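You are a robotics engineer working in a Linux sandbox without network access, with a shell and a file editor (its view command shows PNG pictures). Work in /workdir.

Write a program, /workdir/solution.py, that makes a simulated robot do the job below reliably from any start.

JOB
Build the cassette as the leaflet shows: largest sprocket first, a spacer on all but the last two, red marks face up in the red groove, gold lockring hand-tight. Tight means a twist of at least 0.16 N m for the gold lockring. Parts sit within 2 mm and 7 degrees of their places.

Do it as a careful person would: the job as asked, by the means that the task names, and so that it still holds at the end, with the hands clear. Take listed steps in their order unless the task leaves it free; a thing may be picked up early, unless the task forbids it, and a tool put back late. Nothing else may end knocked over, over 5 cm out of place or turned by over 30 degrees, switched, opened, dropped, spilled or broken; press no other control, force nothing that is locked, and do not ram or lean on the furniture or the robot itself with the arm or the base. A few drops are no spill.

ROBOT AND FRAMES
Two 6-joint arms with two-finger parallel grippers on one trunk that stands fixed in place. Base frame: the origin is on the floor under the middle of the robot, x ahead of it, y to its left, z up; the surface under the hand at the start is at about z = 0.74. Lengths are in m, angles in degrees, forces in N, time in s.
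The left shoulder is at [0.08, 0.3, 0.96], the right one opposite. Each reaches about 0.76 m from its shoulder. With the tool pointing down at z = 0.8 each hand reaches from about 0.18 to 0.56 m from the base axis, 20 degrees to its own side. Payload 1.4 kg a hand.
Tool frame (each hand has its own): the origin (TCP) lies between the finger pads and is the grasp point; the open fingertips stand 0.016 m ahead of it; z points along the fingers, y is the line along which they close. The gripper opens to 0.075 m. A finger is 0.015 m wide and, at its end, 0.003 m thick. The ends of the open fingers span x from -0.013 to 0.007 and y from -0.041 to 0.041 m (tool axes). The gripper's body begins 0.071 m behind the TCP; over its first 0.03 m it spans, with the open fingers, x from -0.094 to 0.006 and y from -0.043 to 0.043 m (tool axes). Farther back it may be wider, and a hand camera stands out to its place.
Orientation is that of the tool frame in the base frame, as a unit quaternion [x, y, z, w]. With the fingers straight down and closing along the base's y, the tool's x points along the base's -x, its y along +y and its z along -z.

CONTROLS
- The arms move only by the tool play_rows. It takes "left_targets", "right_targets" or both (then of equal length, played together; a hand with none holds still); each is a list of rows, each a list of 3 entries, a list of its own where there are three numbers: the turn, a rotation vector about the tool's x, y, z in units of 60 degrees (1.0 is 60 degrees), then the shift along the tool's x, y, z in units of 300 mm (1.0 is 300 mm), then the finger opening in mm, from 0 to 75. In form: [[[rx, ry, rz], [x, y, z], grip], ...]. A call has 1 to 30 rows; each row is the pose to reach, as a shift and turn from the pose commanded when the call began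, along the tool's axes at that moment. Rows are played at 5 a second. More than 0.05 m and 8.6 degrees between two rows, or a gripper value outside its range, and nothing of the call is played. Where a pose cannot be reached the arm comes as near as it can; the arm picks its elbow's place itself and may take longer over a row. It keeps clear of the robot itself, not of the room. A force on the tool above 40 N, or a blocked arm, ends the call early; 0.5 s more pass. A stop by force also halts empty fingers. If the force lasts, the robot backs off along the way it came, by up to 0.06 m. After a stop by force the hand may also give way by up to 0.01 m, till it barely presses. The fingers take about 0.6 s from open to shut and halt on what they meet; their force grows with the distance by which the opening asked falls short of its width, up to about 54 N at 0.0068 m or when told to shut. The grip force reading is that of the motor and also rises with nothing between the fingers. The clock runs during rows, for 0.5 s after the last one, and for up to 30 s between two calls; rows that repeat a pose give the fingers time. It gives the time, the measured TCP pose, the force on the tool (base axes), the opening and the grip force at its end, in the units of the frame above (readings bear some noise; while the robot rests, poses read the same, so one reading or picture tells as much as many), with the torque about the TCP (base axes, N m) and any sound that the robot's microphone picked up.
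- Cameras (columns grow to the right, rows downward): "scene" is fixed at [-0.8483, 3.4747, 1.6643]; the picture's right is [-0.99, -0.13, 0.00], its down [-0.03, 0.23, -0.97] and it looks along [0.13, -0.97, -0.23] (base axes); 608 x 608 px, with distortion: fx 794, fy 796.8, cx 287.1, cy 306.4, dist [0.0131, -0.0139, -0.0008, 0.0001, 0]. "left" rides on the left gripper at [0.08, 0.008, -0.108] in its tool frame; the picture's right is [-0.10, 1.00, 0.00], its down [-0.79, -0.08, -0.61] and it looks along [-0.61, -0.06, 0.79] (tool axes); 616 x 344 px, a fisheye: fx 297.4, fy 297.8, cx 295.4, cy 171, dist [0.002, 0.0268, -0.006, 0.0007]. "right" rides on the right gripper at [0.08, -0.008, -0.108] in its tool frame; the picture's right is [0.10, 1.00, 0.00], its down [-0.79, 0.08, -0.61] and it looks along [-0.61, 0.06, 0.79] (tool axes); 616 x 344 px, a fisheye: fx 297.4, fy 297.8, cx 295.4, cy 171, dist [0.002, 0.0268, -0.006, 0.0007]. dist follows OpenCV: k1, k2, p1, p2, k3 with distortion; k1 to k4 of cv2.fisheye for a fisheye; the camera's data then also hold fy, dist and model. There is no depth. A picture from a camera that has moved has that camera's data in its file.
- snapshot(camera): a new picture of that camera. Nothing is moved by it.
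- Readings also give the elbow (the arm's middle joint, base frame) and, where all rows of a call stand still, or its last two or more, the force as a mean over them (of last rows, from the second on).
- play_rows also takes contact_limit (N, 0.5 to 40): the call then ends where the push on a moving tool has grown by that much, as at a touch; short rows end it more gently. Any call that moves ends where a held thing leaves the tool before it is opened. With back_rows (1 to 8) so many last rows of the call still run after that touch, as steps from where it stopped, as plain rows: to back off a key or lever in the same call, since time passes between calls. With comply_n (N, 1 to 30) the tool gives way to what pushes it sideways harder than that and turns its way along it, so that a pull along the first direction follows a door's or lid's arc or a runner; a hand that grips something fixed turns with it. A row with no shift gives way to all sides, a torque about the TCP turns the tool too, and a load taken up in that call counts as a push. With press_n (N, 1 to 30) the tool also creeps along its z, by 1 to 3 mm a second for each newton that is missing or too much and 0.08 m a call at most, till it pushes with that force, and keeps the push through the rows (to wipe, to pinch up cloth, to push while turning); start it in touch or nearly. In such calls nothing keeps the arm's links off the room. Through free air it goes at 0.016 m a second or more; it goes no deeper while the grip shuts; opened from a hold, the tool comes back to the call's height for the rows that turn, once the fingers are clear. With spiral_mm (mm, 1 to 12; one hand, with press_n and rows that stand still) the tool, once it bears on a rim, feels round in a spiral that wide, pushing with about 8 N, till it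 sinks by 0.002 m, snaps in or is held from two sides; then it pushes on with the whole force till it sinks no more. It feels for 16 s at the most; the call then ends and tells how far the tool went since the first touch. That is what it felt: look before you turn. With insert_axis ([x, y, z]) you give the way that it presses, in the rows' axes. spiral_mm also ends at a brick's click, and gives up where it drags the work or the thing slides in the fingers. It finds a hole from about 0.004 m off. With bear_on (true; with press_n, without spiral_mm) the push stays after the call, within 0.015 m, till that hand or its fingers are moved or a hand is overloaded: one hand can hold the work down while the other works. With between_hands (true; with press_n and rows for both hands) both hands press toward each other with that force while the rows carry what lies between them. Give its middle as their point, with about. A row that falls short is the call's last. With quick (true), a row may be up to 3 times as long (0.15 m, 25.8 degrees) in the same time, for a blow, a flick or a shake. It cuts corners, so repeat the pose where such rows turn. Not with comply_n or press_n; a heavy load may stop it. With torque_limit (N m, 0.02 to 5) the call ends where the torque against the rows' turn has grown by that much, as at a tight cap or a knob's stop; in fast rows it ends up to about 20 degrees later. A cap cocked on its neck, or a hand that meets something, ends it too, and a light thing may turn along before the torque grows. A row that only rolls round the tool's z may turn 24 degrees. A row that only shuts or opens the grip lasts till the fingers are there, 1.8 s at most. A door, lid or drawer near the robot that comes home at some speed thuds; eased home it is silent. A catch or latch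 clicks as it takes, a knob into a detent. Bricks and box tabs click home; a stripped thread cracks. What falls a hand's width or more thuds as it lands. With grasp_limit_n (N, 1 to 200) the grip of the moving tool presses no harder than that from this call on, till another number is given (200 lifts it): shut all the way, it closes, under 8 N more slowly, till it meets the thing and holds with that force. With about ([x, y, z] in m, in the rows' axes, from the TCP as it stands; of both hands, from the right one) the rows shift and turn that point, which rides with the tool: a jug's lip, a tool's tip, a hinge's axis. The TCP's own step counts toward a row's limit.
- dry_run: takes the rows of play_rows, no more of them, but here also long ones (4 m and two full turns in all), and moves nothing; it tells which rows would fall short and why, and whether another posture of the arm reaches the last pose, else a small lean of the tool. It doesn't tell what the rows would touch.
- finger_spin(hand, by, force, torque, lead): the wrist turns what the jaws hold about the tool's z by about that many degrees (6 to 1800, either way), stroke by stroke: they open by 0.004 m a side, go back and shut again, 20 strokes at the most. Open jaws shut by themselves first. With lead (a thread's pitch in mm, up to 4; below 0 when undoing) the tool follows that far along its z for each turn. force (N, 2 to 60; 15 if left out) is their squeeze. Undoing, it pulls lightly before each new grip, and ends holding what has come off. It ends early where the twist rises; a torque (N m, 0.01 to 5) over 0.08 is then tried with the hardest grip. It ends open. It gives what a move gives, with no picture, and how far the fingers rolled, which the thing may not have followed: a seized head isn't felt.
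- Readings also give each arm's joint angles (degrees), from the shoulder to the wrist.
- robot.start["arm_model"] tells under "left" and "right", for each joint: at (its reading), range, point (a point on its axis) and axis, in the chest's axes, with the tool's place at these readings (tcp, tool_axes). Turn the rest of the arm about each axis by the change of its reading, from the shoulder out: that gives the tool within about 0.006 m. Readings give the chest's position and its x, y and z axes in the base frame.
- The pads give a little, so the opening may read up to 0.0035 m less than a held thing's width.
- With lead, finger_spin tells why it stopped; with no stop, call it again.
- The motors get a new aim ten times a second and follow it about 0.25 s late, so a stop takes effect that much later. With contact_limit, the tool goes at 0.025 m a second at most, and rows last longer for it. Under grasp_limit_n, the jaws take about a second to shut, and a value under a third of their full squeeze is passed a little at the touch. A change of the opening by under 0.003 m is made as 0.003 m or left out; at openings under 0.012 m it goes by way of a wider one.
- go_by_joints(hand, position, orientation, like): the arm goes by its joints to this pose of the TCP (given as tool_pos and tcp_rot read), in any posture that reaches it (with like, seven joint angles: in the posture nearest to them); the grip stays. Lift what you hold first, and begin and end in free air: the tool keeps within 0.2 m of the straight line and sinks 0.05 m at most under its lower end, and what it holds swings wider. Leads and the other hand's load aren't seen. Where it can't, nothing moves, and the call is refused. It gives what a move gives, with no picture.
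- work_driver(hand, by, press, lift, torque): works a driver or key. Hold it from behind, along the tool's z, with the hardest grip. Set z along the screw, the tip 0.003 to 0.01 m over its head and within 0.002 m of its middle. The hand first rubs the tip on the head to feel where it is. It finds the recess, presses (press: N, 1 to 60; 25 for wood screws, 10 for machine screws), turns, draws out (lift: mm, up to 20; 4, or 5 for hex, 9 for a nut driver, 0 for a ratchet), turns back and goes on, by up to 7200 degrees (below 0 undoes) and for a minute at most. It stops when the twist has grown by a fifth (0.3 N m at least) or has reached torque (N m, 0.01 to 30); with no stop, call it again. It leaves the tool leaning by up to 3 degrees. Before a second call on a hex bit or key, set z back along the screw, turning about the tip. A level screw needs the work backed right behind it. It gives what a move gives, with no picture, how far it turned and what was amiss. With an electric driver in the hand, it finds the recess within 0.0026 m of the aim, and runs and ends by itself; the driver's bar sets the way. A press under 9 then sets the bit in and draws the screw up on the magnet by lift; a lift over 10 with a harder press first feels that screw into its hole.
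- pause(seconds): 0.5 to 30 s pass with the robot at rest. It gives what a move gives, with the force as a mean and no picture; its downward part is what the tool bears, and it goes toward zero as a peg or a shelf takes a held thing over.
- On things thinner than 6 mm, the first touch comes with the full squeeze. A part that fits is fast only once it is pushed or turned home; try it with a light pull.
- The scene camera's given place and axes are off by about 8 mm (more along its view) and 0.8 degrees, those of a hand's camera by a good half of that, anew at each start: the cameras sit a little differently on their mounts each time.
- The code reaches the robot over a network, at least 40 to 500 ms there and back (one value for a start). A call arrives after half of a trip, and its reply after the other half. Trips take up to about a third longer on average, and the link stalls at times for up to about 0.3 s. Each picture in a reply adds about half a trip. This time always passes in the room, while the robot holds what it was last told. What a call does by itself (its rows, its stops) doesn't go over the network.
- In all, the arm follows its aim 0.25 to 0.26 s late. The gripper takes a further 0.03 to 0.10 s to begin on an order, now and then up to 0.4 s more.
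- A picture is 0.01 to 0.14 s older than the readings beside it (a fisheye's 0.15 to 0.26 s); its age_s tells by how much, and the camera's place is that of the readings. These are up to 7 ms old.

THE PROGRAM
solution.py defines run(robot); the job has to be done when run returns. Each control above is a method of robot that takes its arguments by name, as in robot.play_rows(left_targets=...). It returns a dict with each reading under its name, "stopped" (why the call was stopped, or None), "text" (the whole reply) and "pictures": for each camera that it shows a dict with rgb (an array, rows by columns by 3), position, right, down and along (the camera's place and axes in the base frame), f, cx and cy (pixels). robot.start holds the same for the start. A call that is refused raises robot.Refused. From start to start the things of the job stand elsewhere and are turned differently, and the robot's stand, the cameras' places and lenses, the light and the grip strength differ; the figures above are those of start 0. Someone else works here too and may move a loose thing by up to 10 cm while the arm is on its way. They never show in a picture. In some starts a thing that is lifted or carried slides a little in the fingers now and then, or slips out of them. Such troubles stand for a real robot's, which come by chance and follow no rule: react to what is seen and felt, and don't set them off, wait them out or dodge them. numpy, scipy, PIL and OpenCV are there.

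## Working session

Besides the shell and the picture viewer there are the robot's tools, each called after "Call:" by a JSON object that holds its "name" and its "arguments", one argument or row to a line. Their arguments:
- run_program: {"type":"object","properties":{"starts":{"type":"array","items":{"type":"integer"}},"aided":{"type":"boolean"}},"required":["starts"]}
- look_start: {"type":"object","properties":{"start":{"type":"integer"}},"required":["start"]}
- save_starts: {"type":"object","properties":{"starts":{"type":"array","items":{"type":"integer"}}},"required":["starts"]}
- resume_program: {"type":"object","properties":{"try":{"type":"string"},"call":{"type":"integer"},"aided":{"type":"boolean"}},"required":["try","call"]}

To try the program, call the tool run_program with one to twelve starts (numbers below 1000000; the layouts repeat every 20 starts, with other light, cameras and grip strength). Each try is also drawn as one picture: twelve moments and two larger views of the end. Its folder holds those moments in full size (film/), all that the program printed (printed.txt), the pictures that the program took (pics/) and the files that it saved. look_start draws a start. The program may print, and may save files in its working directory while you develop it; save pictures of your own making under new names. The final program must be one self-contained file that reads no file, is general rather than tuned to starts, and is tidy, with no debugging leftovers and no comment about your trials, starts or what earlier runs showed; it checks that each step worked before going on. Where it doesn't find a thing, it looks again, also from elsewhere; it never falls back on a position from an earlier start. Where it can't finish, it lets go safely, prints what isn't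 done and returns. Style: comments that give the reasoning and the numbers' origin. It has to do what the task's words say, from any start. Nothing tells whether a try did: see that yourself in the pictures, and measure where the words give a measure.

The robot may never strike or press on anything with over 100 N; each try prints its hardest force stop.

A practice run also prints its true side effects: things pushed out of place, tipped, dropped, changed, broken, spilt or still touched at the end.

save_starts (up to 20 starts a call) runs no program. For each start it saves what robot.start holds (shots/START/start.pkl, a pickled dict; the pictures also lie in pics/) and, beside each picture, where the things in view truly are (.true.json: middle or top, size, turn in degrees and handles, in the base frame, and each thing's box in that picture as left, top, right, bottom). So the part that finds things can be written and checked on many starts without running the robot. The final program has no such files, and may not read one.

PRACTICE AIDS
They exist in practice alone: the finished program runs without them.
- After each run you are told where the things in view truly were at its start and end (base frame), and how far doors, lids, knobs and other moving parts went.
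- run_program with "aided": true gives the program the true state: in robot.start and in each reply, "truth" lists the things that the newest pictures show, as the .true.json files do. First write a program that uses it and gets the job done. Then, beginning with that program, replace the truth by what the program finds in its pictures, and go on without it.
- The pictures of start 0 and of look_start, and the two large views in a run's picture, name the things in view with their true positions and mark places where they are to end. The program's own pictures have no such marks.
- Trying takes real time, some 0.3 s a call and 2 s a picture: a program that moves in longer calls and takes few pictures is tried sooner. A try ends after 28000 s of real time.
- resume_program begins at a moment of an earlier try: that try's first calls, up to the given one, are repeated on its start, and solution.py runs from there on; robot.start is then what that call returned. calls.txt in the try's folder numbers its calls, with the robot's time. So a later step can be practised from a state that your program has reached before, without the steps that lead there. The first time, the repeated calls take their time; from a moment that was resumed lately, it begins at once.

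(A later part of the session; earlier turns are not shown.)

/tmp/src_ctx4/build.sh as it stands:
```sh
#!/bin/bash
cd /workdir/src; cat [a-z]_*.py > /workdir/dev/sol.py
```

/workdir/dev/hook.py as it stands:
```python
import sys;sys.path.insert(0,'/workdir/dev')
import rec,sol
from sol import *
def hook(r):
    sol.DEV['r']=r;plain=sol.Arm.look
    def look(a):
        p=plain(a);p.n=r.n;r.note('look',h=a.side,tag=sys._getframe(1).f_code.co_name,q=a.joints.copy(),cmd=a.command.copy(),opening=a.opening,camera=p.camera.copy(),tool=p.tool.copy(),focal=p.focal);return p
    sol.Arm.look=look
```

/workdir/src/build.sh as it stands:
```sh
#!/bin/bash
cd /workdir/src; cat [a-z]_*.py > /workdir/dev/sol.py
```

```bash
cd /workdir; sed -n 1,300p src/h_job.py
```

```text
# ---------------------------------------------------------------------------
# The job
# ---------------------------------------------------------------------------

VIEWS = [((300, 260, 910), 0, 72, 0), ((320, 170, 910), 20, 70, 0), ((330, 150, 900), 30, 70, 30), ((370, 160, 910), 20, 60, 30),
         ((380, 180, 940), 10, 40, 60), ((370, 120, 910), -30, 70, -30), ((320, 120, 930), -70, 50, -60),
         ((600, -30, 1010), -40, 50, -120), ((590, -40, 980), -30, 50, 90), ((430, 20, 970), 40, 30, -150)]
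DIP = 45
WATCHING = np.array([15, 52, 48, 40, 65, 108.0])
WORKING_X = 502
HOOKING = [(3, -3, 0, 6, 0), (-8, -3, 0, 6, 0), (-10, 3, 0, 5, 0), (-12, 2, 0, 0, 0),
           (-14, 1, 2, -2, 4), (-14, 1, -2, -2, -4), (-14, -2.5, 0, 0, 0)]
STIRRING = ([(3, 0, 0, 0, 0), (-8, 0, 0, 0, 0)] + [(-8, *(3.5 * level(angle)), 0) for angle in range(0, 361, 45)]
            + [(-8, 0, 0, 0, 0), (-8, -10, 0, 0, 0)])


class Part:
    """A part's frame has its origin in the middle of its top face, z up, and x away from its red mark."""

    def __init__(self, name, radius, thickness, outline, keyed):
        self.name, self.radius, self.thickness, self.outline, self.keyed = name, radius, thickness, outline, keyed
        self.grip = None        # the tool's pose in the part's frame
        self.room = 0           # how far above its seat the fingers have to let it go

    def spheres(self):
        middles = placed(inverse(self.grip), 0.7 * self.radius * level(np.arange(0, 360, 30)))
        return np.c_[middles, np.full(len(middles), 0.3 * self.radius + 1)]


def sprocket(teeth):
    thickness = SMALLEST_THICKNESS if teeth == SMALLEST else SPROCKET_THICKNESS
    outline = np.vstack([bore_outline(), teeth_outline(teeth)])
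    return Part(f"{teeth}-tooth sprocket", pitch_radius(teeth) + 2.5, thickness, outline, True)


def spacer():
    outline = np.vstack([circle(SPACER_RADIUS, 0, 48, -1), circle(17.6, 0, 48, -1, True)])
    return Part("spacer", SPACER_RADIUS, SPACER_THICKNESS, outline, False)


def lockring():
    outline = np.vstack([circle(LOCKRING_RADIUS, 0, 48), circle(11, 0, 24, 1, True)])
    return Part("lockring", LOCKRING_RADIUS, 12, outline, False)


def rim_grip(heading, dip, depth, height=5):
    """The tool's pose in a part's frame for a grip across its rim, `depth` below its top face.

    The hand dips, so a corner of each pad is lowest; the rim is held `height` above it."""
    tool = hand_pose((0, 0, 0), heading, dip, 0)
    slope = np.tan(np.radians(dip))
    contact = placed(tool, (6.5, 0, TIP_Z)) + height * (UP + level(heading) * max(min((slope - 1 / slope) / 2, 7 / height), -1.5))
    return moved(tool, -contact - depth * UP)


class Job:
    def __init__(self, robot):
        self.arms = {side: Arm(robot, side) for side in ("left", "right")}
        self.room = Room(self.arms)
        self.top = -BODY_LENGTH          # of the stack, from the top of the freehub body
        self.pulled = 0.0

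    def other(self, arm):
        return self.arms["right" if arm.side == "left" else "left"]

    def nearer(self, place):
        """The arm on whose side of the board a place (in the hub's frame) lies."""
        return self.arms["left" if place[1] > 0 else "right"]

    def go(self, arm, tool, margin=18, speed=ROW_MM):
        posture = reach(arm, tool, 2)
        if posture is None:
            raise Trouble(f"the {arm.side} hand can't reach {tool[:3, 3].round()}")
        self.room.travel(arm, posture, margin, speed)

    def park(self, arm):
        self.go(arm, hand_pose((380, 380 * arm.outward, 1000), 0, 45, 0), 25)

    # --- finding things

    def expect_anywhere(self):
        self.room.boxes = dict(trunk=TRUNK, low=(pose(), (0, -900, 0), (1500, 900, 840)), kit=(pose(), (430, -400, 0), (1500, 400, 920)),
                               leaflet=(pose((615, 0, 745), (0, 29, 0)), (0, -230, -50), (300, 230, 310)))

    def views(self, arm):
        side = arm.outward
        for place, heading, dip, roll in VIEWS:
            self.go(arm, hand_pose(np.multiply(place, (1, side, 1)), heading * side, dip, roll * side), 30)
            yield arm.look()

    def calibrate(self):
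        self.expect_anywhere()
        for arm in self.arms.values():
            arm.slide(moved(arm.true(), (-40, 0, 90)), speed=30)
            self.go(arm, hand_pose((400, 380 * arm.outward, 1050), 0, 10, 0), 30)
            opened = arm.look()
            arm.set_grip(0)
            support = find_mount(arm, opened, arm.look())
            say("mount", support)  #D
        pictures = []
        for arm in self.arms.values():
            pictures += self.views(arm)
            self.park(arm)
        self.board = board = Board(self.arms, pictures)
        self.spacers = list(range(SPACERS))
        self.leaflet = board.hub @ pose((115, 0, -174), (0, 29, 0))
        say("hub", board.hub[:3, 3], azimuth(board.hub[:3, 0]), board.pegs[-1], [arm.offset for arm in self.arms.values()])  #D
        self.furnish()

    def refind_board(self, *arms):
        self.expect_anywhere()
        pictures = []
        for views in zip(*[self.views(arm) for arm in arms]):
            pictures += views
            if self.board.refind(pictures):
                return self.furnish()
        raise Trouble("the board wasn't found again")

    def furnish(self):
        """Tell the room where the work stands."""
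        board = self.board
        hub, peg_z = board.hub, -HUB_ABOVE_PEGS
        boxes = dict(trunk=TRUNK, board=(hub, (-900, -900, -900), (900, 900, peg_z - 13)),
                     plate=(hub, (-55, -65, -900), (55, 65, peg_z + 3)), hub=(hub, (-28, -28, -900), (28, 28, 0)),
                     leaflet=(self.leaflet, (0, -180, -50), (200, 180, 310)))
        for number, place in enumerate(board.pegs + [board.lockring]):
            boxes["peg", number] = (hub, place - (22, 22, 20), place + (22, 22, 2))
        if self.top > -BODY_LENGTH:
            for turn in (0, 45):
                boxes["stack", turn] = (hub @ pose(turn=(0, 0, turn)), (-55, -55, -BODY_LENGTH), (55, 55, min(self.top, -25)))
        for teeth, mark in board.marks.items():
            radius = pitch_radius(teeth) + 2.5
            boxes[teeth] = (board.rack_pose(placed(hub, mark)), (-radius, -radius, -5), (radius, radius, 5))
        for number, rack in enumerate(board.racks):
            boxes["rack", number] = (hub, (rack[0] - 7, rack[1] - 29, -900), (rack[0] + 7, rack[1] + 29, peg_z + 7))
        self.room.boxes, self.room.fence = boxes, (hub, (-160, -255, -900), (50, 255, 60))

    # --- at the pegs

    def roomiest(self, arm, place, headings):
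        """Of these headings, the one that leaves the hand most room at a peg."""
        def room_at(heading):
            joints = reach(arm, moved(rim_grip(heading, DIP, 0), place + 14 * UP), 6)
            return -99 if joints is None else min(self.room.clearance(arm, joints), 25) - abs(heading + 20 * arm.outward) / 10
        return max(headings, key=room_at)

    def see_peg(self, arm, where, grip):
        """Go above a peg and find it. `where` is a level pose at its top, `grip` the tool's pose from there."""
        self.go(arm, moved(where @ grip, 45 * UP), 15)
        picture = arm.look()
        found, support = find(picture, circle(PEG_RADIUS, 0, 48, 1), where, (4, 4, 1.5, 0.3, 0.3, 0.01), 16)
        say("peg", difference(found, where), round(support, 2))  #D
        if support < 0.5:
            raise Trouble("a peg isn't where it was")
        return frame(found[:3, 3], UP, where[:3, 0]), picture

    def close_in(self, arm, tool):
        arm.slide(arm.led(moved(tool, 15 * UP)))
        arm.lower_to(tool, 1.2)
        say("at pick", difference(arm.true(), tool))  #D

    def lift_by_rim(self, arm, part, where, light, firm):
        """Take a part off its peg. At full squeeze the pads sink in by 2 mm and would
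        hold the peg's foot too, so they squeeze firmly only once they are above it."""
        tool = where @ part.grip
        self.close_in(arm, tool)
        arm.set_grip(light)
        say("gripped", arm.opening, arm.squeeze, difference(arm.true(), tool))  #D
        arm.slide(moved(arm.true(), 22 * UP), speed=3)
        rise = difference(arm.true(), tool)[2]
        say("lifted", arm.opening, arm.squeeze, rise, arm.force)  #D
        if rise < 8:
            raise Trouble(f"the {part.name} sticks on its peg")
        arm.set_grip(firm)
        arm.slide(moved(tool, 50 * UP))
        say("firm", arm.opening, arm.squeeze)  #D
        if arm.opening < max(firm + 1.5, part.radius):
            raise Trouble(f"the {part.name} isn't in the fingers")

    def shift_board(self, distance):
        """Slide the board along x, each hand holding the nearest rack on its side from above."""
        board, starts, way = self.board, {}, np.array([np.sign(distance), 0, 0])
        for arm in self.arms.values():
            rack = min((rack for rack in board.racks if self.nearer(rack) is arm), key=lambda rack: rack[0])
            tips = placed(board.hub, np.r_[rack[:2], -HUB_ABOVE_PEGS - PEG_HEIGHT + 7])
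            tool = frame(tips + TIP_Z * UP, -UP, -arm.outward * board.hub[:3, 1])
            arm.grip = RACK_THICKNESS + 24
            self.go(arm, moved(tool, 95 * UP))
            arm.slide(arm.led(moved(tool, 20 * UP)), speed=12)
            arm.lower_to(tool, 2.5)
            arm.set_grip(0)
            say("holds", arm.opening, arm.squeeze, difference(arm.true(), tool))  #D
            if abs(arm.opening - RACK_THICKNESS) > 6:
                raise Trouble("the board's rack isn't in the fingers")
            starts[arm] = arm.true()

        def gone(arm):
            return difference(arm.true(), starts[arm])[:3] @ way

        # Each hand's force grows till its side of the board keeps up; together they need about 14 N.
        forces, aim = {arm: 4.0 for arm in starts}, 0
        for _ in range(30):
            if min(map(gone, starts)) > abs(distance) - 4 or max(forces.values()) > 25:
                break
            for arm in starts:
                forces[arm] += np.clip((aim - gone(arm) - 2) / 4, -2, 2)
            aim = min(min(map(gone, starts)) + 16, abs(distance))
            for arm in starts:
                arm.follow([arm.pushing(moved(starts[arm], aim * way), forces[arm] * way)], speed=5)
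            say("shift", round(aim), [(round(forces[arm], 1), difference(arm.true(), starts[arm]).round(1).tolist(), arm.force) for arm in starts])  #D
        shift = np.mean([gone(arm) for arm in starts]) * way
        for arm in starts:
            arm.slide(moved(starts[arm], difference(arm.true(), starts[arm])[:3] * (1, 1, 0)), speed=8)
        for arm in starts:
            arm.set_grip(RACK_THICKNESS + 24)
            arm.slide(moved(arm.true(), 95 * UP), speed=12)
        before, board.hub = board.hub, moved(board.hub, shift)
        self.furnish()
        for arm in starts:
            self.park(arm)
        self.refind_board(arm)
        self.pulled += before[0, 3] - board.hub[0, 3]

    def pick_spacer(self, arm):
        part, board = spacer(), self.board
        number = max(self.spacers, key=lambda number: (self.nearer(board.pegs[number]) is arm, board.pegs[number][0]))
        place = placed(board.hub, board.pegs[number])
        heading = -30 * arm.outward
        part.grip, part.room = rim_grip(heading, DIP, 1.5), 2.5
        turn = self.roomiest(arm, place, range(-60, 61, 10)) - heading
        arm.grip = 2 * part.radius + 16
        peg, _ = self.see_peg(arm, pose(place, turn * UP), part.grip)
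        self.lift_by_rim(arm, part, moved(peg, -0.5 * UP), 38, 33)
        self.spacers.remove(number)
        return part

    def see_smallest(self, arm, part, grip):
        """Go above the smallest sprocket and find its pose on its peg."""
        middle = placed(self.board.hub, self.board.pegs[-1]) + 1.5 * UP
        self.go(arm, moved(pose(middle) @ grip, 45 * UP), 15)
        picture, teeth = arm.look(), teeth_outline(SMALLEST)
        starts = [matched(picture, teeth, pose(middle + rise * UP, turn * UP), 30) for turn in range(0, 30, 5) for rise in (-8, 0, 8)]
        found, support = max((fit([(picture, teeth)], start, (4, 4, 5, 0.5, 0.5, 5))
                              for _, start in sorted(starts, key=lambda start: -start[0])[:4]), key=lambda result: result[1])
        marks = [picture.on_level(pixel, found[2, 3]) - found[:3, 3] for pixel, _ in picture.red_spots()]
        marks = [mark for mark in marks if abs(norm(mark) - SMALLEST_MARK_RADIUS) < 3]
        note(picture, teeth, found)  #D
        say("smallest", marks, difference(found, pose(middle)), support)  #D
        if support < 0.6 or not marks:
            raise Trouble(f"the {part.name} isn't on its peg")
        # The mark is in line with a tooth, and the teeth give the direction more exactly.
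        heading = azimuth(-marks[0])
        say("phase", wrapped(azimuth(found[:3, 0]) - heading, 30))  #D
        return pose(found[:3, 3], (heading + wrapped(azimuth(found[:3, 0]) - heading, 360 / SMALLEST)) * UP)

    def turn_smallest(self):
        """The smallest sprocket lies flat, and its mark has to point toward the groove's side before
        a dipping hand can bring it to the hub. An upright hand turns it on its peg, while the hub is still bare."""
        part, board = sprocket(SMALLEST), self.board
        arm = self.nearer(board.pegs[-1])
        arm.grip = OPEN - 5
        middle = azimuth(placed(board.hub, board.pegs[-1]) - arm.points[0])
        for _ in range(4):
            where = self.see_smallest(arm, part, hand_pose((0, 0, 15), middle, 90, 0))
            turn = wrapped(azimuth(board.hub[:3, 0]) - azimuth(where[:3, 0]))
            if abs(turn) < 20:
                return
            # Each pad takes two teeth; its middle is 3 mm off the tool's axis.
            heading = middle - turn / 2
            heading += wrapped(azimuth(where[:3, 0]) + 15 - heading, 30)
            tool = hand_pose(where[:3, 3] + (TIP_Z - 8) * UP - 3 * level(heading), heading, 90, 0)
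            arm.slide(moved(tool, 45 * UP, turn / 4 * UP), moved(tool, 30 * UP), speed=20)
            self.close_in(arm, tool)
            arm.set_grip(0)
            say("gripped", arm.opening, arm.squeeze, difference(arm.true(), tool))  #D
            arm.try_slide(*[moved(tool, -3 * UP, share * turn * UP, where[:3, 3]) for share in np.arange(1, 13) / 12], speed=25)
            say("turned", arm.opening, arm.squeeze, difference(arm.true(), tool))  #D
            arm.set_grip(OPEN - 5)
            arm.slide(moved(arm.true(), 50 * UP))
        raise Trouble(f"the {part.name} doesn't turn on its peg")

    def pick_smallest(self):
        part, board = sprocket(SMALLEST), self.board
        arm = self.nearer(board.pegs[-1])
        arm.grip = OPEN - 5
        heading = -30 * arm.outward
        part.grip, part.room = rim_grip(heading, DIP, 1, 5), 1
        self.lift_by_rim(arm, part, self.see_smallest(arm, part, part.grip), 0, 0)
        return arm, part

    def headings(self, arm):
        """The first and the last heading, going clockwise, from which the hand reaches the top of the hub."""
        good = [heading for heading in range(-120, 121, 5) if all(
            reach(arm, moved(rim_grip(heading, DIP, 0), self.board.hub[:3, 3] + rise * UP), 6) is not None for rise in (-10, 35))]
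        return max(good), min(good)

    def pick_lockring(self):
        part, board = lockring(), self.board
```

```bash
cd /workdir; sed -n 300,600p src/h_job.py; cat solution.py | tail -80
```

```text
        part, board = lockring(), self.board
        arm = self.nearer(board.lockring)
        arm.grip = 2 * part.radius + 16
        place = np.r_[placed(board.hub, board.lockring)[:2], board.hub[2, 3] - HUB_ABOVE_PEGS + 4.5]
        heading = self.headings(arm)[0] - 5
        part.grip = rim_grip(heading, DIP, 2.5, 4.5)
        where = pose(place, (self.roomiest(arm, place, range(-60, 61, 10)) - heading) * UP)
        self.go(arm, moved(where @ part.grip, 45 * UP), 15)
        picture = arm.look()
        # From aslant the flange's lower edge shows too, and would be taken for the upper one.
        outline = np.vstack([part.outline, arc(part.radius, heading + 110, heading + 250, 16, height=-FLANGE)])
        found, support = find(picture, outline, where, (4, 4, 1, 0.3, 0.3, 0.01), 22)
        note(picture, outline, found)  #D
        say("lockring", difference(found, where), support)  #D
        if support < 0.4:
            raise Trouble("the lockring isn't on its peg")
        self.lift_by_rim(arm, part, frame(found[:3, 3], UP, where[:3, 0]), 0, 0)
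        return arm, part

    # --- at the racks

    def pick_racked(self, teeth):
        part, board = sprocket(teeth), self.board
        arm, mark = self.nearer(board.marks[teeth]), placed(board.hub, board.marks[teeth])
        tips = max(part.radius - 18, SPACER_RADIUS + 1)
        part.grip = frame((-tips - TIP_Z, 0, -part.thickness / 2), (1, 0, 0), np.array([0, arm.outward, 0.0]))
        part.room = 0 if self.top == -BODY_LENGTH else 3

        def above(tool, rise, back=0):
            return leaned(arm, moved(tool, rise * UP - back * board.hub[:3, 0]), -board.hub[:3, 1])

        arm.grip = 24
        self.go(arm, above(board.rack_pose(mark) @ part.grip, 45, 85))
        picture = arm.look()
        seen = [picture.on_level(pixel, mark[2]) for pixel, _ in picture.red_spots()]
        found = min(seen, key=lambda place: norm(place - mark), default=None)
        say("mark", None if found is None else found - mark)  #D
        if found is None or norm(found - mark) > 25:
            raise Trouble(f"the {part.name} isn't in its rack")
        tool = above(board.rack_pose(found) @ part.grip, 0)
        arm.slide(above(tool, 45), above(tool, 22), speed=15)
        arm.lower_to(tool, 1.8)
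        say("at pick", difference(arm.true(), tool), np.degrees(np.arccos(-tool[2, 2])).round())  #D
        arm.set_grip(0)
        held = arm.true()
        say("gripped", arm.opening, arm.squeeze, difference(held, tool))  #D
        # The slot lets the sprocket lean by just a degree; rocking it keeps it from binding.
        arm.slide(*[above(moved(held, 1.5 * (-1) ** k * board.hub[:3, 0], 0.5 * (-1) ** (k // 2) * UP), 3 * k) for k in range(1, 9)], speed=4)
        rise = difference(arm.true(), held)[2]
        say("lifted", arm.opening, arm.force, rise)  #D
        if rise < 10:
            raise Trouble(f"the {part.name} sticks in its rack")
        arm.slide(above(tool, 45), speed=6)
        if not 0.7 < arm.opening < 3:
            raise Trouble(f"the {part.name} isn't in the fingers")
        del board.marks[teeth]
        return arm, part

    # --- putting on

    def watch(self, arm, part):
        """Bring the other hand's camera over the hub; returns that hand and the hub as it sees it."""
        eye, board = self.other(arm), self.board
        eye.grip = 0
        for _ in range(3):
            self.furnish()
            steps = [(2, 0, 0, 0), (25, 0, 0, 0), (self.top, 0, 0, 0), (-8, 3, 0, 6)]
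            postures = np.array([reach(arm, leaned(arm, self.over_hub(part, *step), board.hub[:3, 1]), 2) for step in steps])
            middles, radii = spheres(arm, postures, part.spheres())
            posture, cost = watching_posture(self.room, eye, board.hub[:3, 3], spheres(arm, postures[0]),
                                             (np.vstack(middles), np.tile(radii, len(steps))), WATCHING)
            sight = (eye.true(posture) @ eye.mount)[:3, 3] - board.hub[:3, 3]  #D
            say("watch", posture, round(cost), round(np.degrees(np.arccos(unit(sight)[2]))), round(norm(sight)))  #D
            self.room.travel(eye, posture, 18)
            hub = board.see_hub(eye.look())
            if hub is not None:
                return eye, hub
            self.refind_board(eye)
        raise Trouble("the hub wasn't seen")

    def held_pose(self, arm, part):
        """Where the arm's readings put the held part, in the hub's frame."""
        return inverse(self.board.hub) @ arm.true() @ inverse(part.grip)

    def see_held(self, eye, arm, part, hub, loose=False):
        """The held part's pose in the hub's frame, or None if the picture doesn't show it."""
        expected, picture = hub @ self.held_pose(arm, part), eye.look()
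        tool = expected @ part.grip
        outline = part.outline[~hidden(picture, placed(expected, part.outline[:, :3]), tool, arm.opening)]
        spread = (3, 3, 1.5, 2, 2, 4 if part.keyed else 0.01)

        def search(guess, pixels):
            found, support = find(picture, outline, guess, spread, pixels)
            # The teeth alone also fit with the sprocket turned by a tooth.
            mark = picture.project(placed(found, (-19.3, 0, 0)))[None, None]
            return found, support - 0.2 * (part.keyed and picture.sample(mark, picture.redness()).item() < 0.15)

        results = [search(expected, 14)]
        if results[0][1] < 0.65 and loose:
            # It may have slid or swung in the fingers.
            for turn in range(-24, 25, 4) if part.keyed else [0]:
                results.append(search(moved(expected, turn=turn * UP, about=placed(tool, (0, 0, 8))), 26))
        found, support = max(results, key=lambda result: result[1])
        note(picture, outline, found)  #D
        say("held", difference(inverse(hub) @ found, pose((0, 0, part.thickness))), round(support, 2), "kin", difference(found, expected), arm.force)  #D
        # Half of the black spacer is lost against the black hub.
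        return inverse(hub) @ found if support > (0.45 if part.keyed else 0.28) else None

    def over_hub(self, part, rise, ahead=0, aside=0, tilt=0, turn=0):
        """The tool's pose that puts the part's underside so high above the hub; `ahead`
        counts away from the hand, and `tilt` lowers the side that is next to the hand."""
        hub = self.board.hub
        forward = level(azimuth((hub @ part.grip)[:3, 2]))
        left = np.cross(UP, forward)
        return moved(hub @ pose((0, 0, part.thickness)) @ part.grip,
                     rise * UP + ahead * forward + aside * left, turn * UP - tilt * left, hub[:3, 3])

    def enter(self, arm, part, eye, hub, path, entered):
        """Get the held part started on the hub. Returns how the hand trails its command in free air."""
        self.go(arm, self.over_hub(part, 25), 12, 25)
        for turn in (0, 0, -2.5, 2.5, -4, 4):
            arm.slide(arm.led(self.over_hub(part, 7)), speed=5)
            seen, lag = self.see_held(eye, arm, part, hub, True), arm.lag()
            if seen is None:
                raise Trouble(f"the {part.name} isn't seen in the fingers")
            part.grip = inverse(self.board.hub @ seen) @ arm.true()
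            steps = np.multiply(path, (1, 1, 1, 1, part.keyed)) + (0, 0, 0, 0, turn)
            arm.try_slide(*[arm.led(leaned(arm, self.over_hub(part, *step), self.board.hub[:3, 1]), lag) for step in steps], speed=2.5)
            seen = self.see_held(eye, arm, part, hub)
            say("height", round(self.held_pose(arm, part)[2, 3] - part.thickness, 1))  #D
            if self.held_pose(arm, part)[2, 3] < part.thickness - 7 or seen is not None and entered(seen):
                return lag
            arm.slide(self.over_hub(part, 5), self.over_hub(part, 20), speed=5)
        raise Trouble(f"the {part.name} doesn't go onto the hub")

    def put_on(self, arm, part):
        self.room.load[arm.side] = part.spheres()
        eye, hub = self.watch(arm, part)
        lag = self.enter(arm, part, eye, hub, HOOKING, lambda seen: norm(seen[:2, 3]) < 2 and seen[2, 3] < part.thickness - 2.3)
        lowest = self.top + part.room
        # Near the shoulder the wrist can't hold the hand level all the way down; the part drops the rest.
        rise = next(rise for rise in np.arange(lowest - 2, 9, 2) if reach(arm, arm.led(self.over_hub(part, rise), lag), 2) is not None)
        down = self.over_hub(part, rise)
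        arm.try_slide(arm.led(down, lag), speed=3)
        say("down", round(self.held_pose(arm, part)[2, 3] - part.thickness, 1), "aim", lowest, rise, arm.force, arm.torque)  #D
        back = -level(azimuth(down[:3, 2]))
        dip = np.cross(back, UP)
        if arm.opening < 10:
            arm.set_grip(7)
            away = [leaned(arm, moved(down, 26 * back, 6 * dip, placed(down, (0, 0, TIP_Z))), dip)]
            away.append(leaned(arm, moved(away[0], 45 * back + 20 * UP, 10 * dip), dip))
        else:
            arm.set_grip(min(2 * part.radius + 10, OPEN))
            away = [moved(down, 15 * back + 12 * UP), moved(down, 80 * back + (20 - lowest) * UP)]
        self.room.load[arm.side] = None
        arm.slide(away[0], speed=4)
        arm.slide(away[1], speed=10)
        self.top += part.thickness
        picture = eye.look()
        seat = hub @ pose((0, 0, self.top))
        found, support = find(picture, part.outline, seat, (1, 1, 8, 3, 3, 3 if part.keyed else 0.01), 6)
        note(picture, part.outline, found)  #D
        say("SEATED", part.name, difference(inverse(seat) @ found, np.eye(4)), round(support, 2), truth(part.name))  #D
        self.furnish()

    def add_lockring(self):
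        arm, part = self.pick_lockring()
        self.room.load[arm.side] = part.spheres()
        eye, hub = self.watch(arm, part)
        lag = self.enter(arm, part, eye, hub, STIRRING, lambda seen: norm(seen[:2, 3]) < 1.7)
        arm.slide(arm.led(self.over_hub(part, -7), lag), speed=4)
        self.park(eye)
        self.room.load[arm.side] = None
        self.screw_down(arm, part)

    def screw_down(self, arm, part):
        """Turn the lockring clockwise, stroke by stroke, till it is tight."""
        axis, start = self.board.hub[:3, 3], self.over_hub(part, -1)
        heading = azimuth(start[:3, 2])
        sweep, wide = heading - self.headings(arm)[1], 2 * part.radius + 15

        def round_hub(tool, first, last):
            return [moved(tool, turn=-angle * UP, about=axis) for angle in np.linspace(first, last, 10)]

        def stroke_with(tool):
            before = arm.true()
            free = arm.try_slide(*round_hub(moved(tool, -5 * UP), 0, sweep), speed=30, torque_limit=STROKE_TORQUE)
            say("stroke", free, round(difference(before, arm.true())[5]), arm.opening, arm.torque, arm.lag())  #D
            return free, difference(before, arm.true())[5]

        def swing_back():
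            arm.set_grip(wide)
            above = moved(start, 12 * UP)
            arm.slide(*round_hub(above, heading - azimuth(arm.true()[:3, 2]), -3), above, speed=40)

        def feel_top():
            """The tool's pose when the fingertips rest on the ring's top face."""
            arm.set_grip(28)
            arm.slide(arm.led(moved(start, -8 * UP)), speed=3)
            touch = moved(start, difference(arm.true(), start)[2] * UP)
            say("touch", difference(arm.true(), start), arm.force, arm.lag())  #D
            arm.look()  #D
            arm.slide(moved(start, 12 * UP))
            arm.set_grip(wide)
            return touch

        def regrip(tool):
            for attempt in range(4):
                arm.slide(arm.led(moved(tool, 8 * UP)))
                arm.lower_to(moved(tool, -0.7 * attempt * UP), 1.8)
                arm.set_grip(0)
                say("regrip", arm.opening, difference(arm.true(), tool))  #D
                if 2 * part.radius - 6 < arm.opening < 2 * part.radius + 1:
                    return
                swing_back()
            raise Trouble("the lockring's flange isn't in the fingers")

        def twist():
            """Twist further by small steps; tells whether the ring held the torque without following."""
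            before = arm.true()  #D
            for _ in range(10):
                arm.slide(moved(arm.true(arm.command), turn=-2.5 * UP, about=axis), rest=3)
                say("twist", arm.torque, arm.force, difference(before, arm.true())[5].round(1), arm.opening)  #D
                if arm.torque[2] > TIGHTENING_TORQUE:
                    return arm.opening > part.radius
            return False

        stroke_with(start)
        swing_back()
        first = top = feel_top()
        for _ in range(30):
            # The flange is 5 mm thick, and the fingertips have to stay clear of the sprocket under it.
            tool = moved(top, -3.7 * UP)
            regrip(tool)
            free, angle = stroke_with(tool)
            top = moved(top, -angle / 360 * THREAD_PITCH * UP)
            swing_back()
            if not free:
                top = feel_top()
                say("descent", difference(first, top)[2], DEV["r"].truth.get("gold lockring") if DEV and "truth" in DEV["r"].__dict__ else "")  #D
                regrip(moved(top, -3.4 * UP))
                arm.look()  #D
                tight = twist()
                swing_back()
                if tight and difference(first, top)[2] > 3.5:
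                    return arm.slide(moved(arm.true(), 30 * UP))
        raise Trouble("the lockring doesn't get tight")

    def fetch_board(self):
        for _ in range(3):
            if self.board.hub[0, 3] > WORKING_X + 12:
                self.shift_board(WORKING_X - self.board.hub[0, 3])

    def scan(self, arm, place):
        """A picture from straight above a place on the board (in the hub's frame), as near as can be."""
        other = self.other(arm)
        others = spheres(other, other.joints)
        target = placed(self.board.hub, np.r_[place, -HUB_ABOVE_PEGS - PEG_HEIGHT])
        posture, cost = watching_posture(self.room, arm, target, others, others, WATCHING, 230)
        sight = (arm.true(posture) @ arm.mount)[:3, 3] - target  #D
        say("scan", posture, round(cost), round(np.degrees(np.arccos(unit(sight)[2]))), round(norm(sight)))  #D
        self.room.travel(arm, posture)
        return arm.look()

    def add_racked(self, teeth):
        arm, part = self.pick_racked(teeth)
        self.put_on(arm, part)
        return arm

    def add_spacer(self, arm):
        self.put_on(arm, self.pick_spacer(arm))

    def add_smallest(self):
        self.put_on(*self.pick_smallest())
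import sys;sys.path.insert(0,'/workdir/dev')
from hook import *
import traceback
def drop(r,J,a,part,rng,tag):
    J.room.load[a.side]=part.spheres();J.furnish();o=J.other(a);o.grip=0;J.park(o)
    goal=reach(a,J.over_hub(part,25),2);path=[a.joints]+(J.room.route(a,goal,(12,18,0)) or J.room.route(a,goal,(12,18,-40)))
    W=np.vstack([np.linspace(p,q,int(norm(q-p)/2)+2)[1:] for p,q in zip(path,path[1:])]);k=int(rng.uniform(0,.9)*len(W))
    if k:a.follow(list(W[:k+1:4]),25,rest=1)
    a.set_grip(min(a.opening+8,75));say('DROP',tag,k,len(W),a.true()[:3,3]);J.room.load[a.side]=None
    a.grip=0 if a.grip<20 else a.grip;J.park(a);a.grip=0
    for b in(a,o):
        for y in(225,110):J.scan(b,(-60,y*b.outward))
        J.park(b)
    r.note('drop',tag=tag,truth=dict(r.truth));rec.freeze(r,J,f'd{tag}')
def job(r):
    hook(r);J=Job(r);J.calibrate();rec.freeze(r,J,'survey');rng=np.random.default_rng(int(abs(J.arms['left'].offset[1])*1e4))
    J.fetch_board();J.turn_smallest()
    D=set(rng.choice([32,24,18,14],2,False))|set(rng.choice([28,21,16],2,False));S=set(rng.choice([32,28,24,21,18,16],3,False))
    def do(tag,pick,dropped):
        try:
            a,part=pick()
            if dropped:drop(r,J,a,part,rng,tag)
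            else:J.put_on(a,part)
        except Trouble as t:
            say('TROUBLE',tag,t);print('TROUBLE',r.n,tag,str(t)[:70]);rec.freeze(r,J,f't{tag}')
            if any(a.grip<40 and a.opening>.7 and a.squeeze>20 for a in J.arms.values()):raise
            J.room.load=dict(left=None,right=None)
            for a in J.arms.values():J.park(a)
    for n in RACKED:
        a=J.nearer(J.board.marks[n]);do(n,lambda:J.pick_racked(n),n in D)
        if n!=14:do(f's{n}',lambda:(a,J.pick_spacer(a)),n in S)
    do(12,J.pick_smallest,True);do('ring',J.pick_lockring,True)
def run(robot):rec.main(robot,job,4000)
```

```bash
cd /workdir; cat dev/rec.py dev/dbg.py dev/fake.py dev/fake2.py dev/fake3.py dev/see.py dev/fits.py dev/lg.sh dev/sol_batch.py
```

```text
"""Dev harness: records every call (pictures are in the try's pics folder)."""
import sys,pickle,os,threading,time,traceback,glob,json
import numpy as np,cv2
cv2.setNumThreads(0)
np.set_printoptions(suppress=True,linewidth=220,precision=2)
def watchdog(sec,rec=None):
    def bark():
        print('WATCHDOG',flush=True)
        if rec:rec.save()
        os._exit(3)
    t=threading.Timer(sec,bark);t.daemon=True;t.start();return t
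def strip(r):
    r=dict(r);r['pictures']={c:{k:v for k,v in p.items() if k!='rgb'} for c,p in r.get('pictures',{}).items()};return r
class Rec:
    def __init__(s,robot,base=0):
        s.robot=robot;s.start=robot.start;s.Refused=robot.Refused;s.log=[('start',{},strip(robot.start))];s.base=base;s.truth={};s.notes=[];s.out=open('log.txt','w');s.t0=time.time()
    def __getattr__(s,name):
        if name.startswith('__'):raise AttributeError(name)
        f=getattr(s.robot,name)
        def g(**kw):
            r=f(**kw);s.log.append((name,kw,strip(r)));s.last=r
            if 'truth' in r and name=='snapshot':s.truth={t['name']+('' if t['name']!='cassette spacer' else str(i)):t for i,t in enumerate(r['truth'])}
            for k in r:
                if not any(w in k for w in('joint','elbow','tool_pos','tcp_rot','opening','force','torque','chest','time','text','taken','truth','pictures','stopped','arm_model')):s.say('NEWKEY',k,str(r[k])[:150])
            if r.get('stopped'):s.say('STOPPED',r['stopped'],r['text'].split(chr(10))[0][:200])
            return r
        return g
    @property
    def n(s):return s.base+len(s.log)-1
    def say(s,*a):print(f'[{s.n}]',*a,file=s.out,flush=True)
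    def note(s,kind,**kw):s.notes.append(dict(kind=kind,n=s.n,**kw))
    def save(s):pickle.dump(dict(log=s.log,notes=s.notes,base=s.base),open('log.pkl','wb'))
def main(robot,fn,limit=900,base=0):
    rec=Rec(robot,base);w=watchdog(limit,rec)
    try:fn(rec)
    except Exception:
        rec.say(traceback.format_exc());print(traceback.format_exc()[-200:])
    finally:
        w.cancel();rec.save();print('calls',rec.n,'real',round(time.time()-rec.t0),'cpu',round(time.process_time()))
def load(run):
    d=glob.glob(f'/workdir/runs/{run}*')[0];D=pickle.load(open(d+'/log.pkl','rb'));D['dir']=d;return D
def reply(D,n):
    i=n-D['base'];r=dict(D['log'][i][2]);r['pictures']={c:dict(p) for c,p in r['pictures'].items()}
    if 'files' not in D:
        fs=sorted(glob.glob(D['dir']+'/pics/*.png'),key=lambda f:int(os.path.basename(f).split('_')[0]));sn=[k for k,e in enumerate(D['log']) if e[0]=='snapshot']
        D['files']=dict(zip(sn,fs[len(fs)-len(sn):]))
    for c,p in r['pictures'].items():
        p['rgb']=cv2.imread(D['files'][i] if i else f"{D['dir']}/pics/000_{c}.png")[...,::-1].copy()
    return r
def freeze(r,obj,tag):
    """pickle obj (without the robot / picture pixels) into the notes"""
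    import io
    class Pk(pickle.Pickler):
        def persistent_id(s,o):
            if o is r:return 'robot'
            if isinstance(o,np.ndarray) and o.size>100000:return 'big'
    b=io.BytesIO();Pk(b).dump(obj);r.note('state',tag=tag,data=b.getvalue());r.say('STATE',tag)
def thaw(r,run,tag):
    import io
    D=load(run);n=[n for n in D['notes'] if n['kind']=='state' and n['tag']==tag][-1]
    class Up(pickle.Unpickler):
        def persistent_load(s,p):return r if p=='robot' else None
    if hasattr(r,'base'):r.base=n['n']
    return Up(io.BytesIO(n['data'])).load()
import sys,pickle,numpy as np,cv2
sys.path.insert(0,'/workdir/dev')
import sol
from sol import *
np.set_printoptions(suppress=True,linewidth=220,precision=2)
class Still:
    def __init__(s,start):s.start=start
def grid(ims,cols):
    h=max(i.shape[0] for i in ims);w=max(i.shape[1] for i in ims)
    M=np.zeros(((len(ims)+cols-1)//cols*h,cols*w,3),np.uint8)
    for k,i in enumerate(ims):M[k//cols*h:k//cols*h+i.shape[0],k%cols*w:k%cols*w+i.shape[1]]=i
    return M
def show(ims,cols=3,f='/workdir/view/a.png'):
    cv2.imwrite(f,np.ascontiguousarray(grid(ims,cols)[...,::-1]))
def u8(a):return np.ascontiguousarray(np.clip(a,0,255).astype(np.uint8))
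def ring(im,uv,col,r=6):cv2.circle(im,tuple(int(round(v)) for v in uv),r,col,1)
def load8(s):
    D=pickle.load(open(f'/workdir/runs/008_start{s}/log.pkl','rb'));R=Still(D['start']);A={h:Arm(R,h) for h in('left','right')};P=[]
    for e in D['log']:
        A[e['h']].read(e['read']);p=Picture(A[e['h']],e['pic']);p.tag=e['tag'];p.cmd=e['q'][A[e['h']].real];P.append(p)
    return A,P
LAY=dict(A=(601,20),B=(501,20),C=(551,-30),D=(501,-30))
def lay(s):
    s%=20
    return 'A' if s in(0,4) else 'B' if s in(1,5,8) else 'C' if s in(2,6,9,11) else 'D'
RACK={32:(35,245,822),24:(-35,245,806),18:(-100,244,795),14:(-160,243,787),28:(15,-245,814),21:(-65,-245,800),16:(-140,-247,791)}
def over(p,outl,where,scale=3,col=(0,255,0),im=None):
    if im is None:im=cv2.resize(u8(255*(p.rgb/255)**.7),None,fx=scale,fy=scale,interpolation=cv2.INTER_CUBIC)
    for q in p.project(placed(where,outl[:,:3])):
        x,y=np.round((q+.5)*scale-.5).astype(int)
        if 0<=x<im.shape[1]-1 and 0<=y<im.shape[0]-1:im[y:y+2,x:x+2]=col
    return im
def crop(p,im,point,half,scale=3):
    u=np.round(p.project(np.array(point,float))*scale).astype(int);h=half*scale
    im=cv2.copyMakeBorder(im,h,h,h,h,cv2.BORDER_CONSTANT);u=np.clip(u,0,[616*scale,344*scale])
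    return im[u[1]:u[1]+2*h,u[0]:u[0]+2*h]
def noted(D,n):
    import rec
    N=[x for x in D['notes'] if x['kind']=='look' and x['n']==n][0];d=rec.reply(D,n)['pictures'][N['h']];p=Picture.__new__(Picture)
    p.rgb=d['rgb'].astype(np.float32);p.centre=np.array([d['cx'],d['cy']]);p.bend=np.r_[np.array(d['dist'])[::-1],1];p.focal=N['focal'];p.camera=N['camera'];p.tool=N['tool'];p.note=N;p.grain=None;return p
def rect(p,where,half,sc,g=.8):
    t=np.arange(-half,half,1/sc);X,Y=np.meshgrid(t,-t);return u8(255*(np.clip(p.sample(p.project(placed(where,np.stack([X,Y,0*X],-1)))),0,255)/255)**g)
"""Kinematic stand-in robot for offline checks of loops and row limits."""
import sys,pickle,json,os,numpy as np
sys.path[:0]=['/workdir','/workdir/dev']
from sol import *
class Fake:
    class Refused(Exception):pass
    def __init__(s,n=13):
        s.start=pickle.load(open(f'/workdir/shots/{n}/start.pkl','rb'));s.A={h:Arm(s,h) for h in('left','right')};s.cmd={h:a.tool(a.joints) for h,a in s.A.items()};s.g=dict(left=75,right=75)
    def rep(s):
        s.start['text']=''
        r=dict(s.start);r['pictures']={}
        for h,a in s.A.items():
            q=np.zeros(7);q[a.real]=a.joints;r[h+'_joint angles']=q.round(1).tolist();r[h+'_tool_pos']=(a.tool(a.joints)[:3,3]/1000).round(4).tolist();r[h+'_opening']=s.g[h]/1000
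        return r
    def put(s,h,T):
        q=s.A[h].solve(T,margin=-3);assert q is not None,'unreachable';s.A[h].joints=q;s.cmd[h]=T
    def play_rows(s,**k):
        for h in s.A:
            rows=k.get(h+'_targets');T0=s.cmd[h]
            if rows:
                assert len(rows)<=30
                for r,t,g in rows:
                    T=T0@pose(np.array(t)*300,np.array(r)*60);d=difference(T,s.cmd[h]);assert norm(d[:3])<=50 and norm(d[3:])<=8.6,d;s.put(h,T);s.g[h]=g
        return s.rep()
    def go_by_joints(s,hand,position,orientation,like=None):
        T=pose(np.array(position)*1000,Rotation.from_quat(orientation).as_rotvec(degrees=True));s.put(hand,T);return s.rep()
    def dry_run(s,**k):return dict(text='ok',pictures={},stopped=None)
    def pause(s,**k):return s.rep()
    def snapshot(s,camera):
        a=s.A[camera];p=dict(s.start['pictures'][camera]);C=a.tool(a.joints)@a.given_mount;p.update(position=C[:3,3]/1000,right=C[:3,0],down=C[:3,1],along=C[:3,2]);return dict(pictures={camera:p},stopped=None,text='')
if __name__=='__main__':
    os.chdir('/tmp');import solution;solution.run(Fake(int(sys.argv[1]) if len(sys.argv)>1 else 13))
"""Fake robot with stubbed vision for offline checks: fake2.py LAYOUT"""
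import sys,os;sys.path[:0]=['/workdir','/workdir/dev']
from fake import *;import sol,solution
from dbg import LAY,RACK
L=sys.argv[1] if len(sys.argv)>1 else 'C';H=np.r_[LAY[L],0.];B=[]
def init(s,A,P):
    s.hub=pose(H+(0,0,919));s.marks={t:np.array([x,y,z+20.7-919]) for t,(x,y,z) in RACK.items()};s.racks=list(s.marks.values());s.lockring=np.array([-145,-42,768-919.]);s.triangle=np.array([-40,0,-151.])
    s.pegs=[np.array([x,y,-153.5]) for x,y in[(x,y) for x in(-155,-80,-5) for y in(122,-122)]+[(-145,42)]];B.append(s)
sol.Board.__init__=init;sol.Board.refind=lambda s,p:True;sol.Board.see_hub=lambda s,p:s.hub
sol.matched=lambda p,o,g,s:(1.,g);sol.find_mount=lambda *a:1;sol.find=lambda p,o,g,*a,**k:(g,1.);sol.fit=lambda v,g,*a,**k:(g,1.)
M12=[18.4];ts=sol.Job.turn_smallest
def ts2(s):ts(s)
sg=sol.Arm.try_slide
def sg2(a,*g,**k):
    if len(g)==12:M12[0]=-18.4
    return sg(a,*g,**k)
sol.Arm.try_slide=sg2
sol.Job.turn_smallest=ts2
sol.Picture.red_spots=lambda p:[(p.project(placed(B[0].hub,m)),np.zeros(3)) for m in list(B[0].marks.values())+[B[0].pegs[-1]+(M12[0],0,1.5)]]
F=Fake(13);rep=F.rep;W=dict(left=1.4,right=1.4)
def rep2():
    r=rep()
    for h in F.g:
        g=F.g[h];T=F.cmd[h]
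        if g>1:W[h]=None
        elif W[h] is None:W[h]=(1.4 if T[2,3]>790 else 13) if abs(T[1,3]-H[1])>160 else 36
        r[h+'_opening']=((g+3 if 25<g<52 else g) if g>1 else W[h])/1000
    return r
F.rep=rep2
os.chdir('/tmp');solution.run(F)
import sys,os;sys.path[:0]=['/workdir','/workdir/dev']
from fake import *;import solution,rec,sol
F=Fake(8);D=rec.load(sys.argv[1]);F.start=dict(F.start,**{k:v for k,v in D['log'][0][2].items() if k!='pictures'})
F.A={h:Arm(F,h) for h in F.A};J=rec.thaw(F,sys.argv[1],eval(sys.argv[2]));J=J[0] if isinstance(J,tuple) else J
for h,a in J.arms.items():F.A[h].joints=a.command.copy();F.cmd[h]=a.tool(a.command);F.g[h]=a.grip
sol.Board.refind=lambda s,p:True;sol.Board.see_hub=lambda s,p:s.hub
sol.find=lambda p,o,g,*a,**k:(g,1.);sol.fit=lambda v,g,*a,**k:(g,1.);B=J.board;H=B.hub[:3,3]
sol.Picture.red_spots=lambda p:[(p.project(placed(B.hub,m)),np.zeros(3)) for m in list(B.marks.values())+[B.pegs[-1]+(-18.4,0,1.5)]]
rep=F.rep;W={h:a.opening for h,a in J.arms.items()}
def rep2():
    r=rep()
    for h in F.g:
        g=F.g[h];T=F.cmd[h]
        if g>1:W[h]=None
        elif W[h] is None:W[h]=1.4 if abs(T[1,3]-H[1])>160 else 36
        r[h+'_opening']=((g+3 if 25<g<52 else g) if g>1 else W[h])/1000
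    return r
F.rep=rep2
rec.Rec.truth={};os.chdir('/tmp');solution.run(F)
"""see.py run tag[,tag] [cols] [first:last] : contact sheet of noted pictures"""
import sys;sys.path.insert(0,'/workdir/dev')
from dbg import *;import rec
D=rec.load(sys.argv[1]);tags=sys.argv[2].split(',');ims=[]
N=[n for n in D['notes'] if n['kind']=='look' and (n['tag'] in tags or tags==['all'])]
if len(sys.argv)>4:N=eval('N['+sys.argv[4]+']')
for n in N:
    im=rec.reply(D,n['n'])['pictures'][n['h']]['rgb'];cv2.putText(im,f"{n['n']} {n['h']} {n['tag']}",(5,15),0,.5,(255,255,0),1);ims.append(im)
show(ims,int(sys.argv[3]) if len(sys.argv)>3 else 3)
"""fits.py run calls(py expr) [half] [cols] : overlays of noted fits"""
import sys;sys.path.insert(0,'/workdir/dev')
from dbg import *;import rec
ims=[];A=sys.argv[1:];half=int(A.pop(0));cols=int(A.pop(0));sc=max(2,round(230/half))
while A:
    D=rec.load(A.pop(0));F={n['pic']:n for n in D['notes'] if n['kind']=='fit'}
    for n in eval(A.pop(0)):
        p=noted(D,n)
        if n in F:W=F[n]['where'];im=over(p,F[n]['outline'],W,sc)
        else:W=p.tool@pose((0,0,20));im=over(p,np.zeros((0,10)),W,sc)
        im=crop(p,im,W[:3,3],half,sc).copy();cv2.putText(im,str(n),(5,15),0,.6,(255,255,0),1);ims.append(im)
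show(ims,cols)
#!/bin/bash
# lg.sh RUN [from call] [to call] [grep]
grep '^\[[0-9]' /workdir/runs/$1/log.txt | awk -F'[][]' -v a=${2:-0} -v b=${3:-99999} '$2>=a && $2<=b' | grep -E "${4:-.}" | sed 's/array//g;s/  */ /g;s/\[ /[/g;s/\(\.[0-9][0-9]\)[0-9]*/\1/g' | cut -c1-${W:-170}
import sys;sys.path.insert(0,'/workdir/dev')
from hook import *
import traceback
def step(r,J,tag,fn):
    try:fn()
    except Trouble as t:
        say('TROUBLE',tag,t);print('TROUBLE',r.n,tag,t);rec.freeze(r,J,f't{tag}')
        if any(a.grip<40 and a.opening>.7 for a in J.arms.values()):raise
        J.room.load=dict(left=None,right=None)
        for a in J.arms.values():J.park(a)
        J.expect_anywhere()
        for a in J.arms.values():
            for p,_ in zip(J.views(a),range(4)):pass
            J.park(a)
        say('WHERE',[(k[:10],v['centre'],v.get('yaw'),v.get('tilt')) for k,v in r.truth.items() if 'centre' in v]);J.furnish()
    rec.freeze(r,J,tag)
def job(r):
    hook(r);J=Job(r);J.calibrate();rec.freeze(r,J,'survey')
    J.fetch_board();step(r,J,'ready',J.turn_smallest)
    for n in RACKED:
        a=J.nearer(J.board.marks[n]);step(r,J,n,lambda:J.add_racked(n))
        if n!=14:step(r,J,f's{n}',lambda:J.add_spacer(a))
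    step(r,J,12,J.add_smallest);step(r,J,'ring',J.add_lockring)
    if J.pulled>25:J.shift_board(J.pulled-10)
def run(robot):rec.main(robot,job,7500)
```

```bash
cd /workdir; cat dev/hook.py; sed -i 's/sol.matched=lambda p,o,g,s:(1.,g)/sol.matched=lambda p,o,g,s:(1-abs(g[2,3]-767)\/100,g)/' dev/fake2.py; src/build.sh; time timeout 280 python dev/fake2.py D; grep -E "watch|scan|route|TROUBLE|DROP" /tmp/log.txt | sed 's/  */ /g' | cut -c1-150 | head -90
```

```text
import sys;sys.path.insert(0,'/workdir/dev')
import rec,sol
from sol import *
def hook(r):
    sol.DEV['r']=r;plain=sol.Arm.look
    def look(a):
        p=plain(a);p.n=r.n;r.note('look',h=a.side,tag=sys._getframe(1).f_code.co_name,q=a.joints.copy(),cmd=a.command.copy(),opening=a.opening,camera=p.camera.copy(),tool=p.tool.copy(),focal=p.focal);return p
    sol.Arm.look=look
calls 395 real 18 cpu 19
[28] route 2 195 193 [ 44.84 274.11 999. ]
[31] route 2 81 76 [ 36.08 174.51 999. ]
[51] route 2 194 193 [ 39.86 257.5 999. ]
[54] route 2 86 76 [ 36.08 195.65 999. ]
[58] route 2 110 109 [ 17.83 242.5 999. ]
[71] route 2 110 106 [ 20.04 242.56 999. ]
[78] watch [16.44 42.44 57.16 45.28 70.33 92.86] 6 1 183
[80] route 4 348 262 [ 8.51 31.46 -35.04]
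[93] route 3 120 94 [ 7.04 73.39 999. ]
[104] DROP s32 18 33 [517.99 51.51 946.31]
[105] scan [-2.83 40.1 86.81 34.08 52.87 61.41] 2 1 235
[107] scan [13.23 47.67 72.42 52.42 64.83 71.9 ] 1 1 232
[110] scan [-13.58 40.83 94.51 80.45 61.54 88.14] 1 1 229
[112] scan [ 4.09 38.67 94.69 74.81 57.65 101.36] 1 1 232
[126] DROP 28 108 166 [ 481.79 -117.71 938.6 ]
[127] scan [-8.86 51.5 76.29 53.56 41.02 50.17] 1 0 228
[129] scan [ 3.4 42.28 88.07 83.89 63.16 96.78] 0 0 229
[129] route 2 70 63 [ 21.1 466.66 999. ]
[132] scan [-2.64 37.69 90.68 32.81 57.41 66.22] 1 1 233
[134] scan [ 12.37 41.14 90.46 74.42 55.16 107.76] 1 0 228
[134] route 3 84 61 [ 20.25 411.32 999. ]
[148] DROP s28 17 36 [ 526. -192.6 862.69]
[149] scan [-13.84 38.67 95.91 84.93 61.89 93.33] 1 0 234
[151] scan [ 4.66 42.98 82.89 47.57 61.56 69.52] 1 0 230
[151] route 2 58 50 [ 24.89 460.55 999. ]
[154] scan [-4.77 40.32 89.84 84.1 66.88 94.25] 1 1 231
[156] scan [ 12.21 41.17 86.92 78.29 60.33 106.33] 1 0 233
[166] watch [16.77 45.3 56.44 43.1 70.92 88.44] 3 2 158
[168] route 5 372 244 [10.62 32.74 10. ]
[182] route 2 97 95 [ 21.35 84.59 999. ]
[190] watch [ 13. 52.56 47.26 55.09 49.6 105.3 ] 22 13 200
[192] route 3 89 68 [18.35 30.68 21.6 ]
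[209] watch [ 22.43 43.56 55.7 40.8 75.53 105.08] 8 1 191
[211] route 4 256 238 [12.27 41.85 10. ]
[223] route 2 97 97 [ 15.33 131.31 999. ]
[231] watch [ 19.6 55.81 44.98 44.44 52.36 110.96] 18 12 188
[233] route 2 70 64 [17.01 29.84 2.77]
[255] DROP 18 114 136 [493.02 -19.5 970.3 ]
[256] scan [-5.05 40.34 91.96 81.41 63.97 92.45] 0 0 231
[258] scan [11.57 44.19 82.22 78.65 63.59 98.67] 1 1 231
[261] scan [-14.15 39.55 94.33 82.58 64.88 89.37] 1 1 231
[263] scan [ 3.6 42.33 91.39 74.23 55.17 92.52] 1 0 234
[277] DROP s18 34 47 [465.9 7.7 973.4]
[278] scan [-4.12 45.03 89.82 79.4 55.87 83.45] 1 1 233
[280] scan [11.99 46.56 82.11 84.33 57.96 99.36] 0 0 228
[283] scan [-9.77 45.18 83.57 46.47 49.8 56.8 ] 1 1 228
[285] scan [ 3.76 47.63 77.5 82.8 69.04 85.31] 1 1 228
[297] DROP 16 0 123 [ 361.91 -277. 873.99]
[298] scan [-14.21 34.94 99.17 75.63 63.66 95.05] 1 0 234
[300] scan [ 3.6 42.66 92.43 76.68 55.07 94.28] 1 0 228
[303] scan [-4.2 40.36 92.93 75.04 62.16 90.27] 1 1 229
[305] scan [12.31 46.95 84.66 85. 50.8 97.88] 1 0 232
[316] watch [ 20.15 58.24 34.79 60.27 58.26 112.38] 19 11 194
[318] route 2 85 80 [20.7 33.28 5. ]
[339] DROP 14 98 128 [478.3 48.79 952.81]
[340] scan [-4.18 45.57 88.79 85. 58.47 84.1 ] 1 1 232
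[342] scan [11.91 47.69 80.66 85. 56.14 96.94] 1 1 233
[345] scan [-13.94 38.23 100.57 79.33 56.61 93.06] 1 1 229
[347] scan [ 3.56 42.43 90.92 77.42 58.74 94.94] 1 0 226
[361] DROP 12 1 49 [355.7 17.08 834.39]
[362] scan [-4.07 48.78 75.84 83.38 72.87 73.73] 1 1 228
[364] scan [11.91 49.59 73.27 83.14 66.79 89.32] 1 1 230
[367] scan [-14.15 37.47 99.32 66.2 58.75 87.03] 1 1 231
[369] scan [ 3.6 49.18 77.98 80.05 63.02 77.83] 1 1 233
[384] DROP ring 61 94 [452.11 19.11 954. ]
[385] scan [-13.93 39.61 91.11 76.77 70.72 86.43] 1 0 226
[387] scan [ 3.26 44.52 86.13 83.67 61.49 90.48] 1 1 232
[390] scan [-4.83 45.62 82.86 78.35 65.78 77.8 ] 1 1 233
[392] scan [11.95 47.13 82.04 80.81 56.87 95.55] 0 0 230
real	0m18.631s
user	0m18.422s
sys	0m0.356s
```

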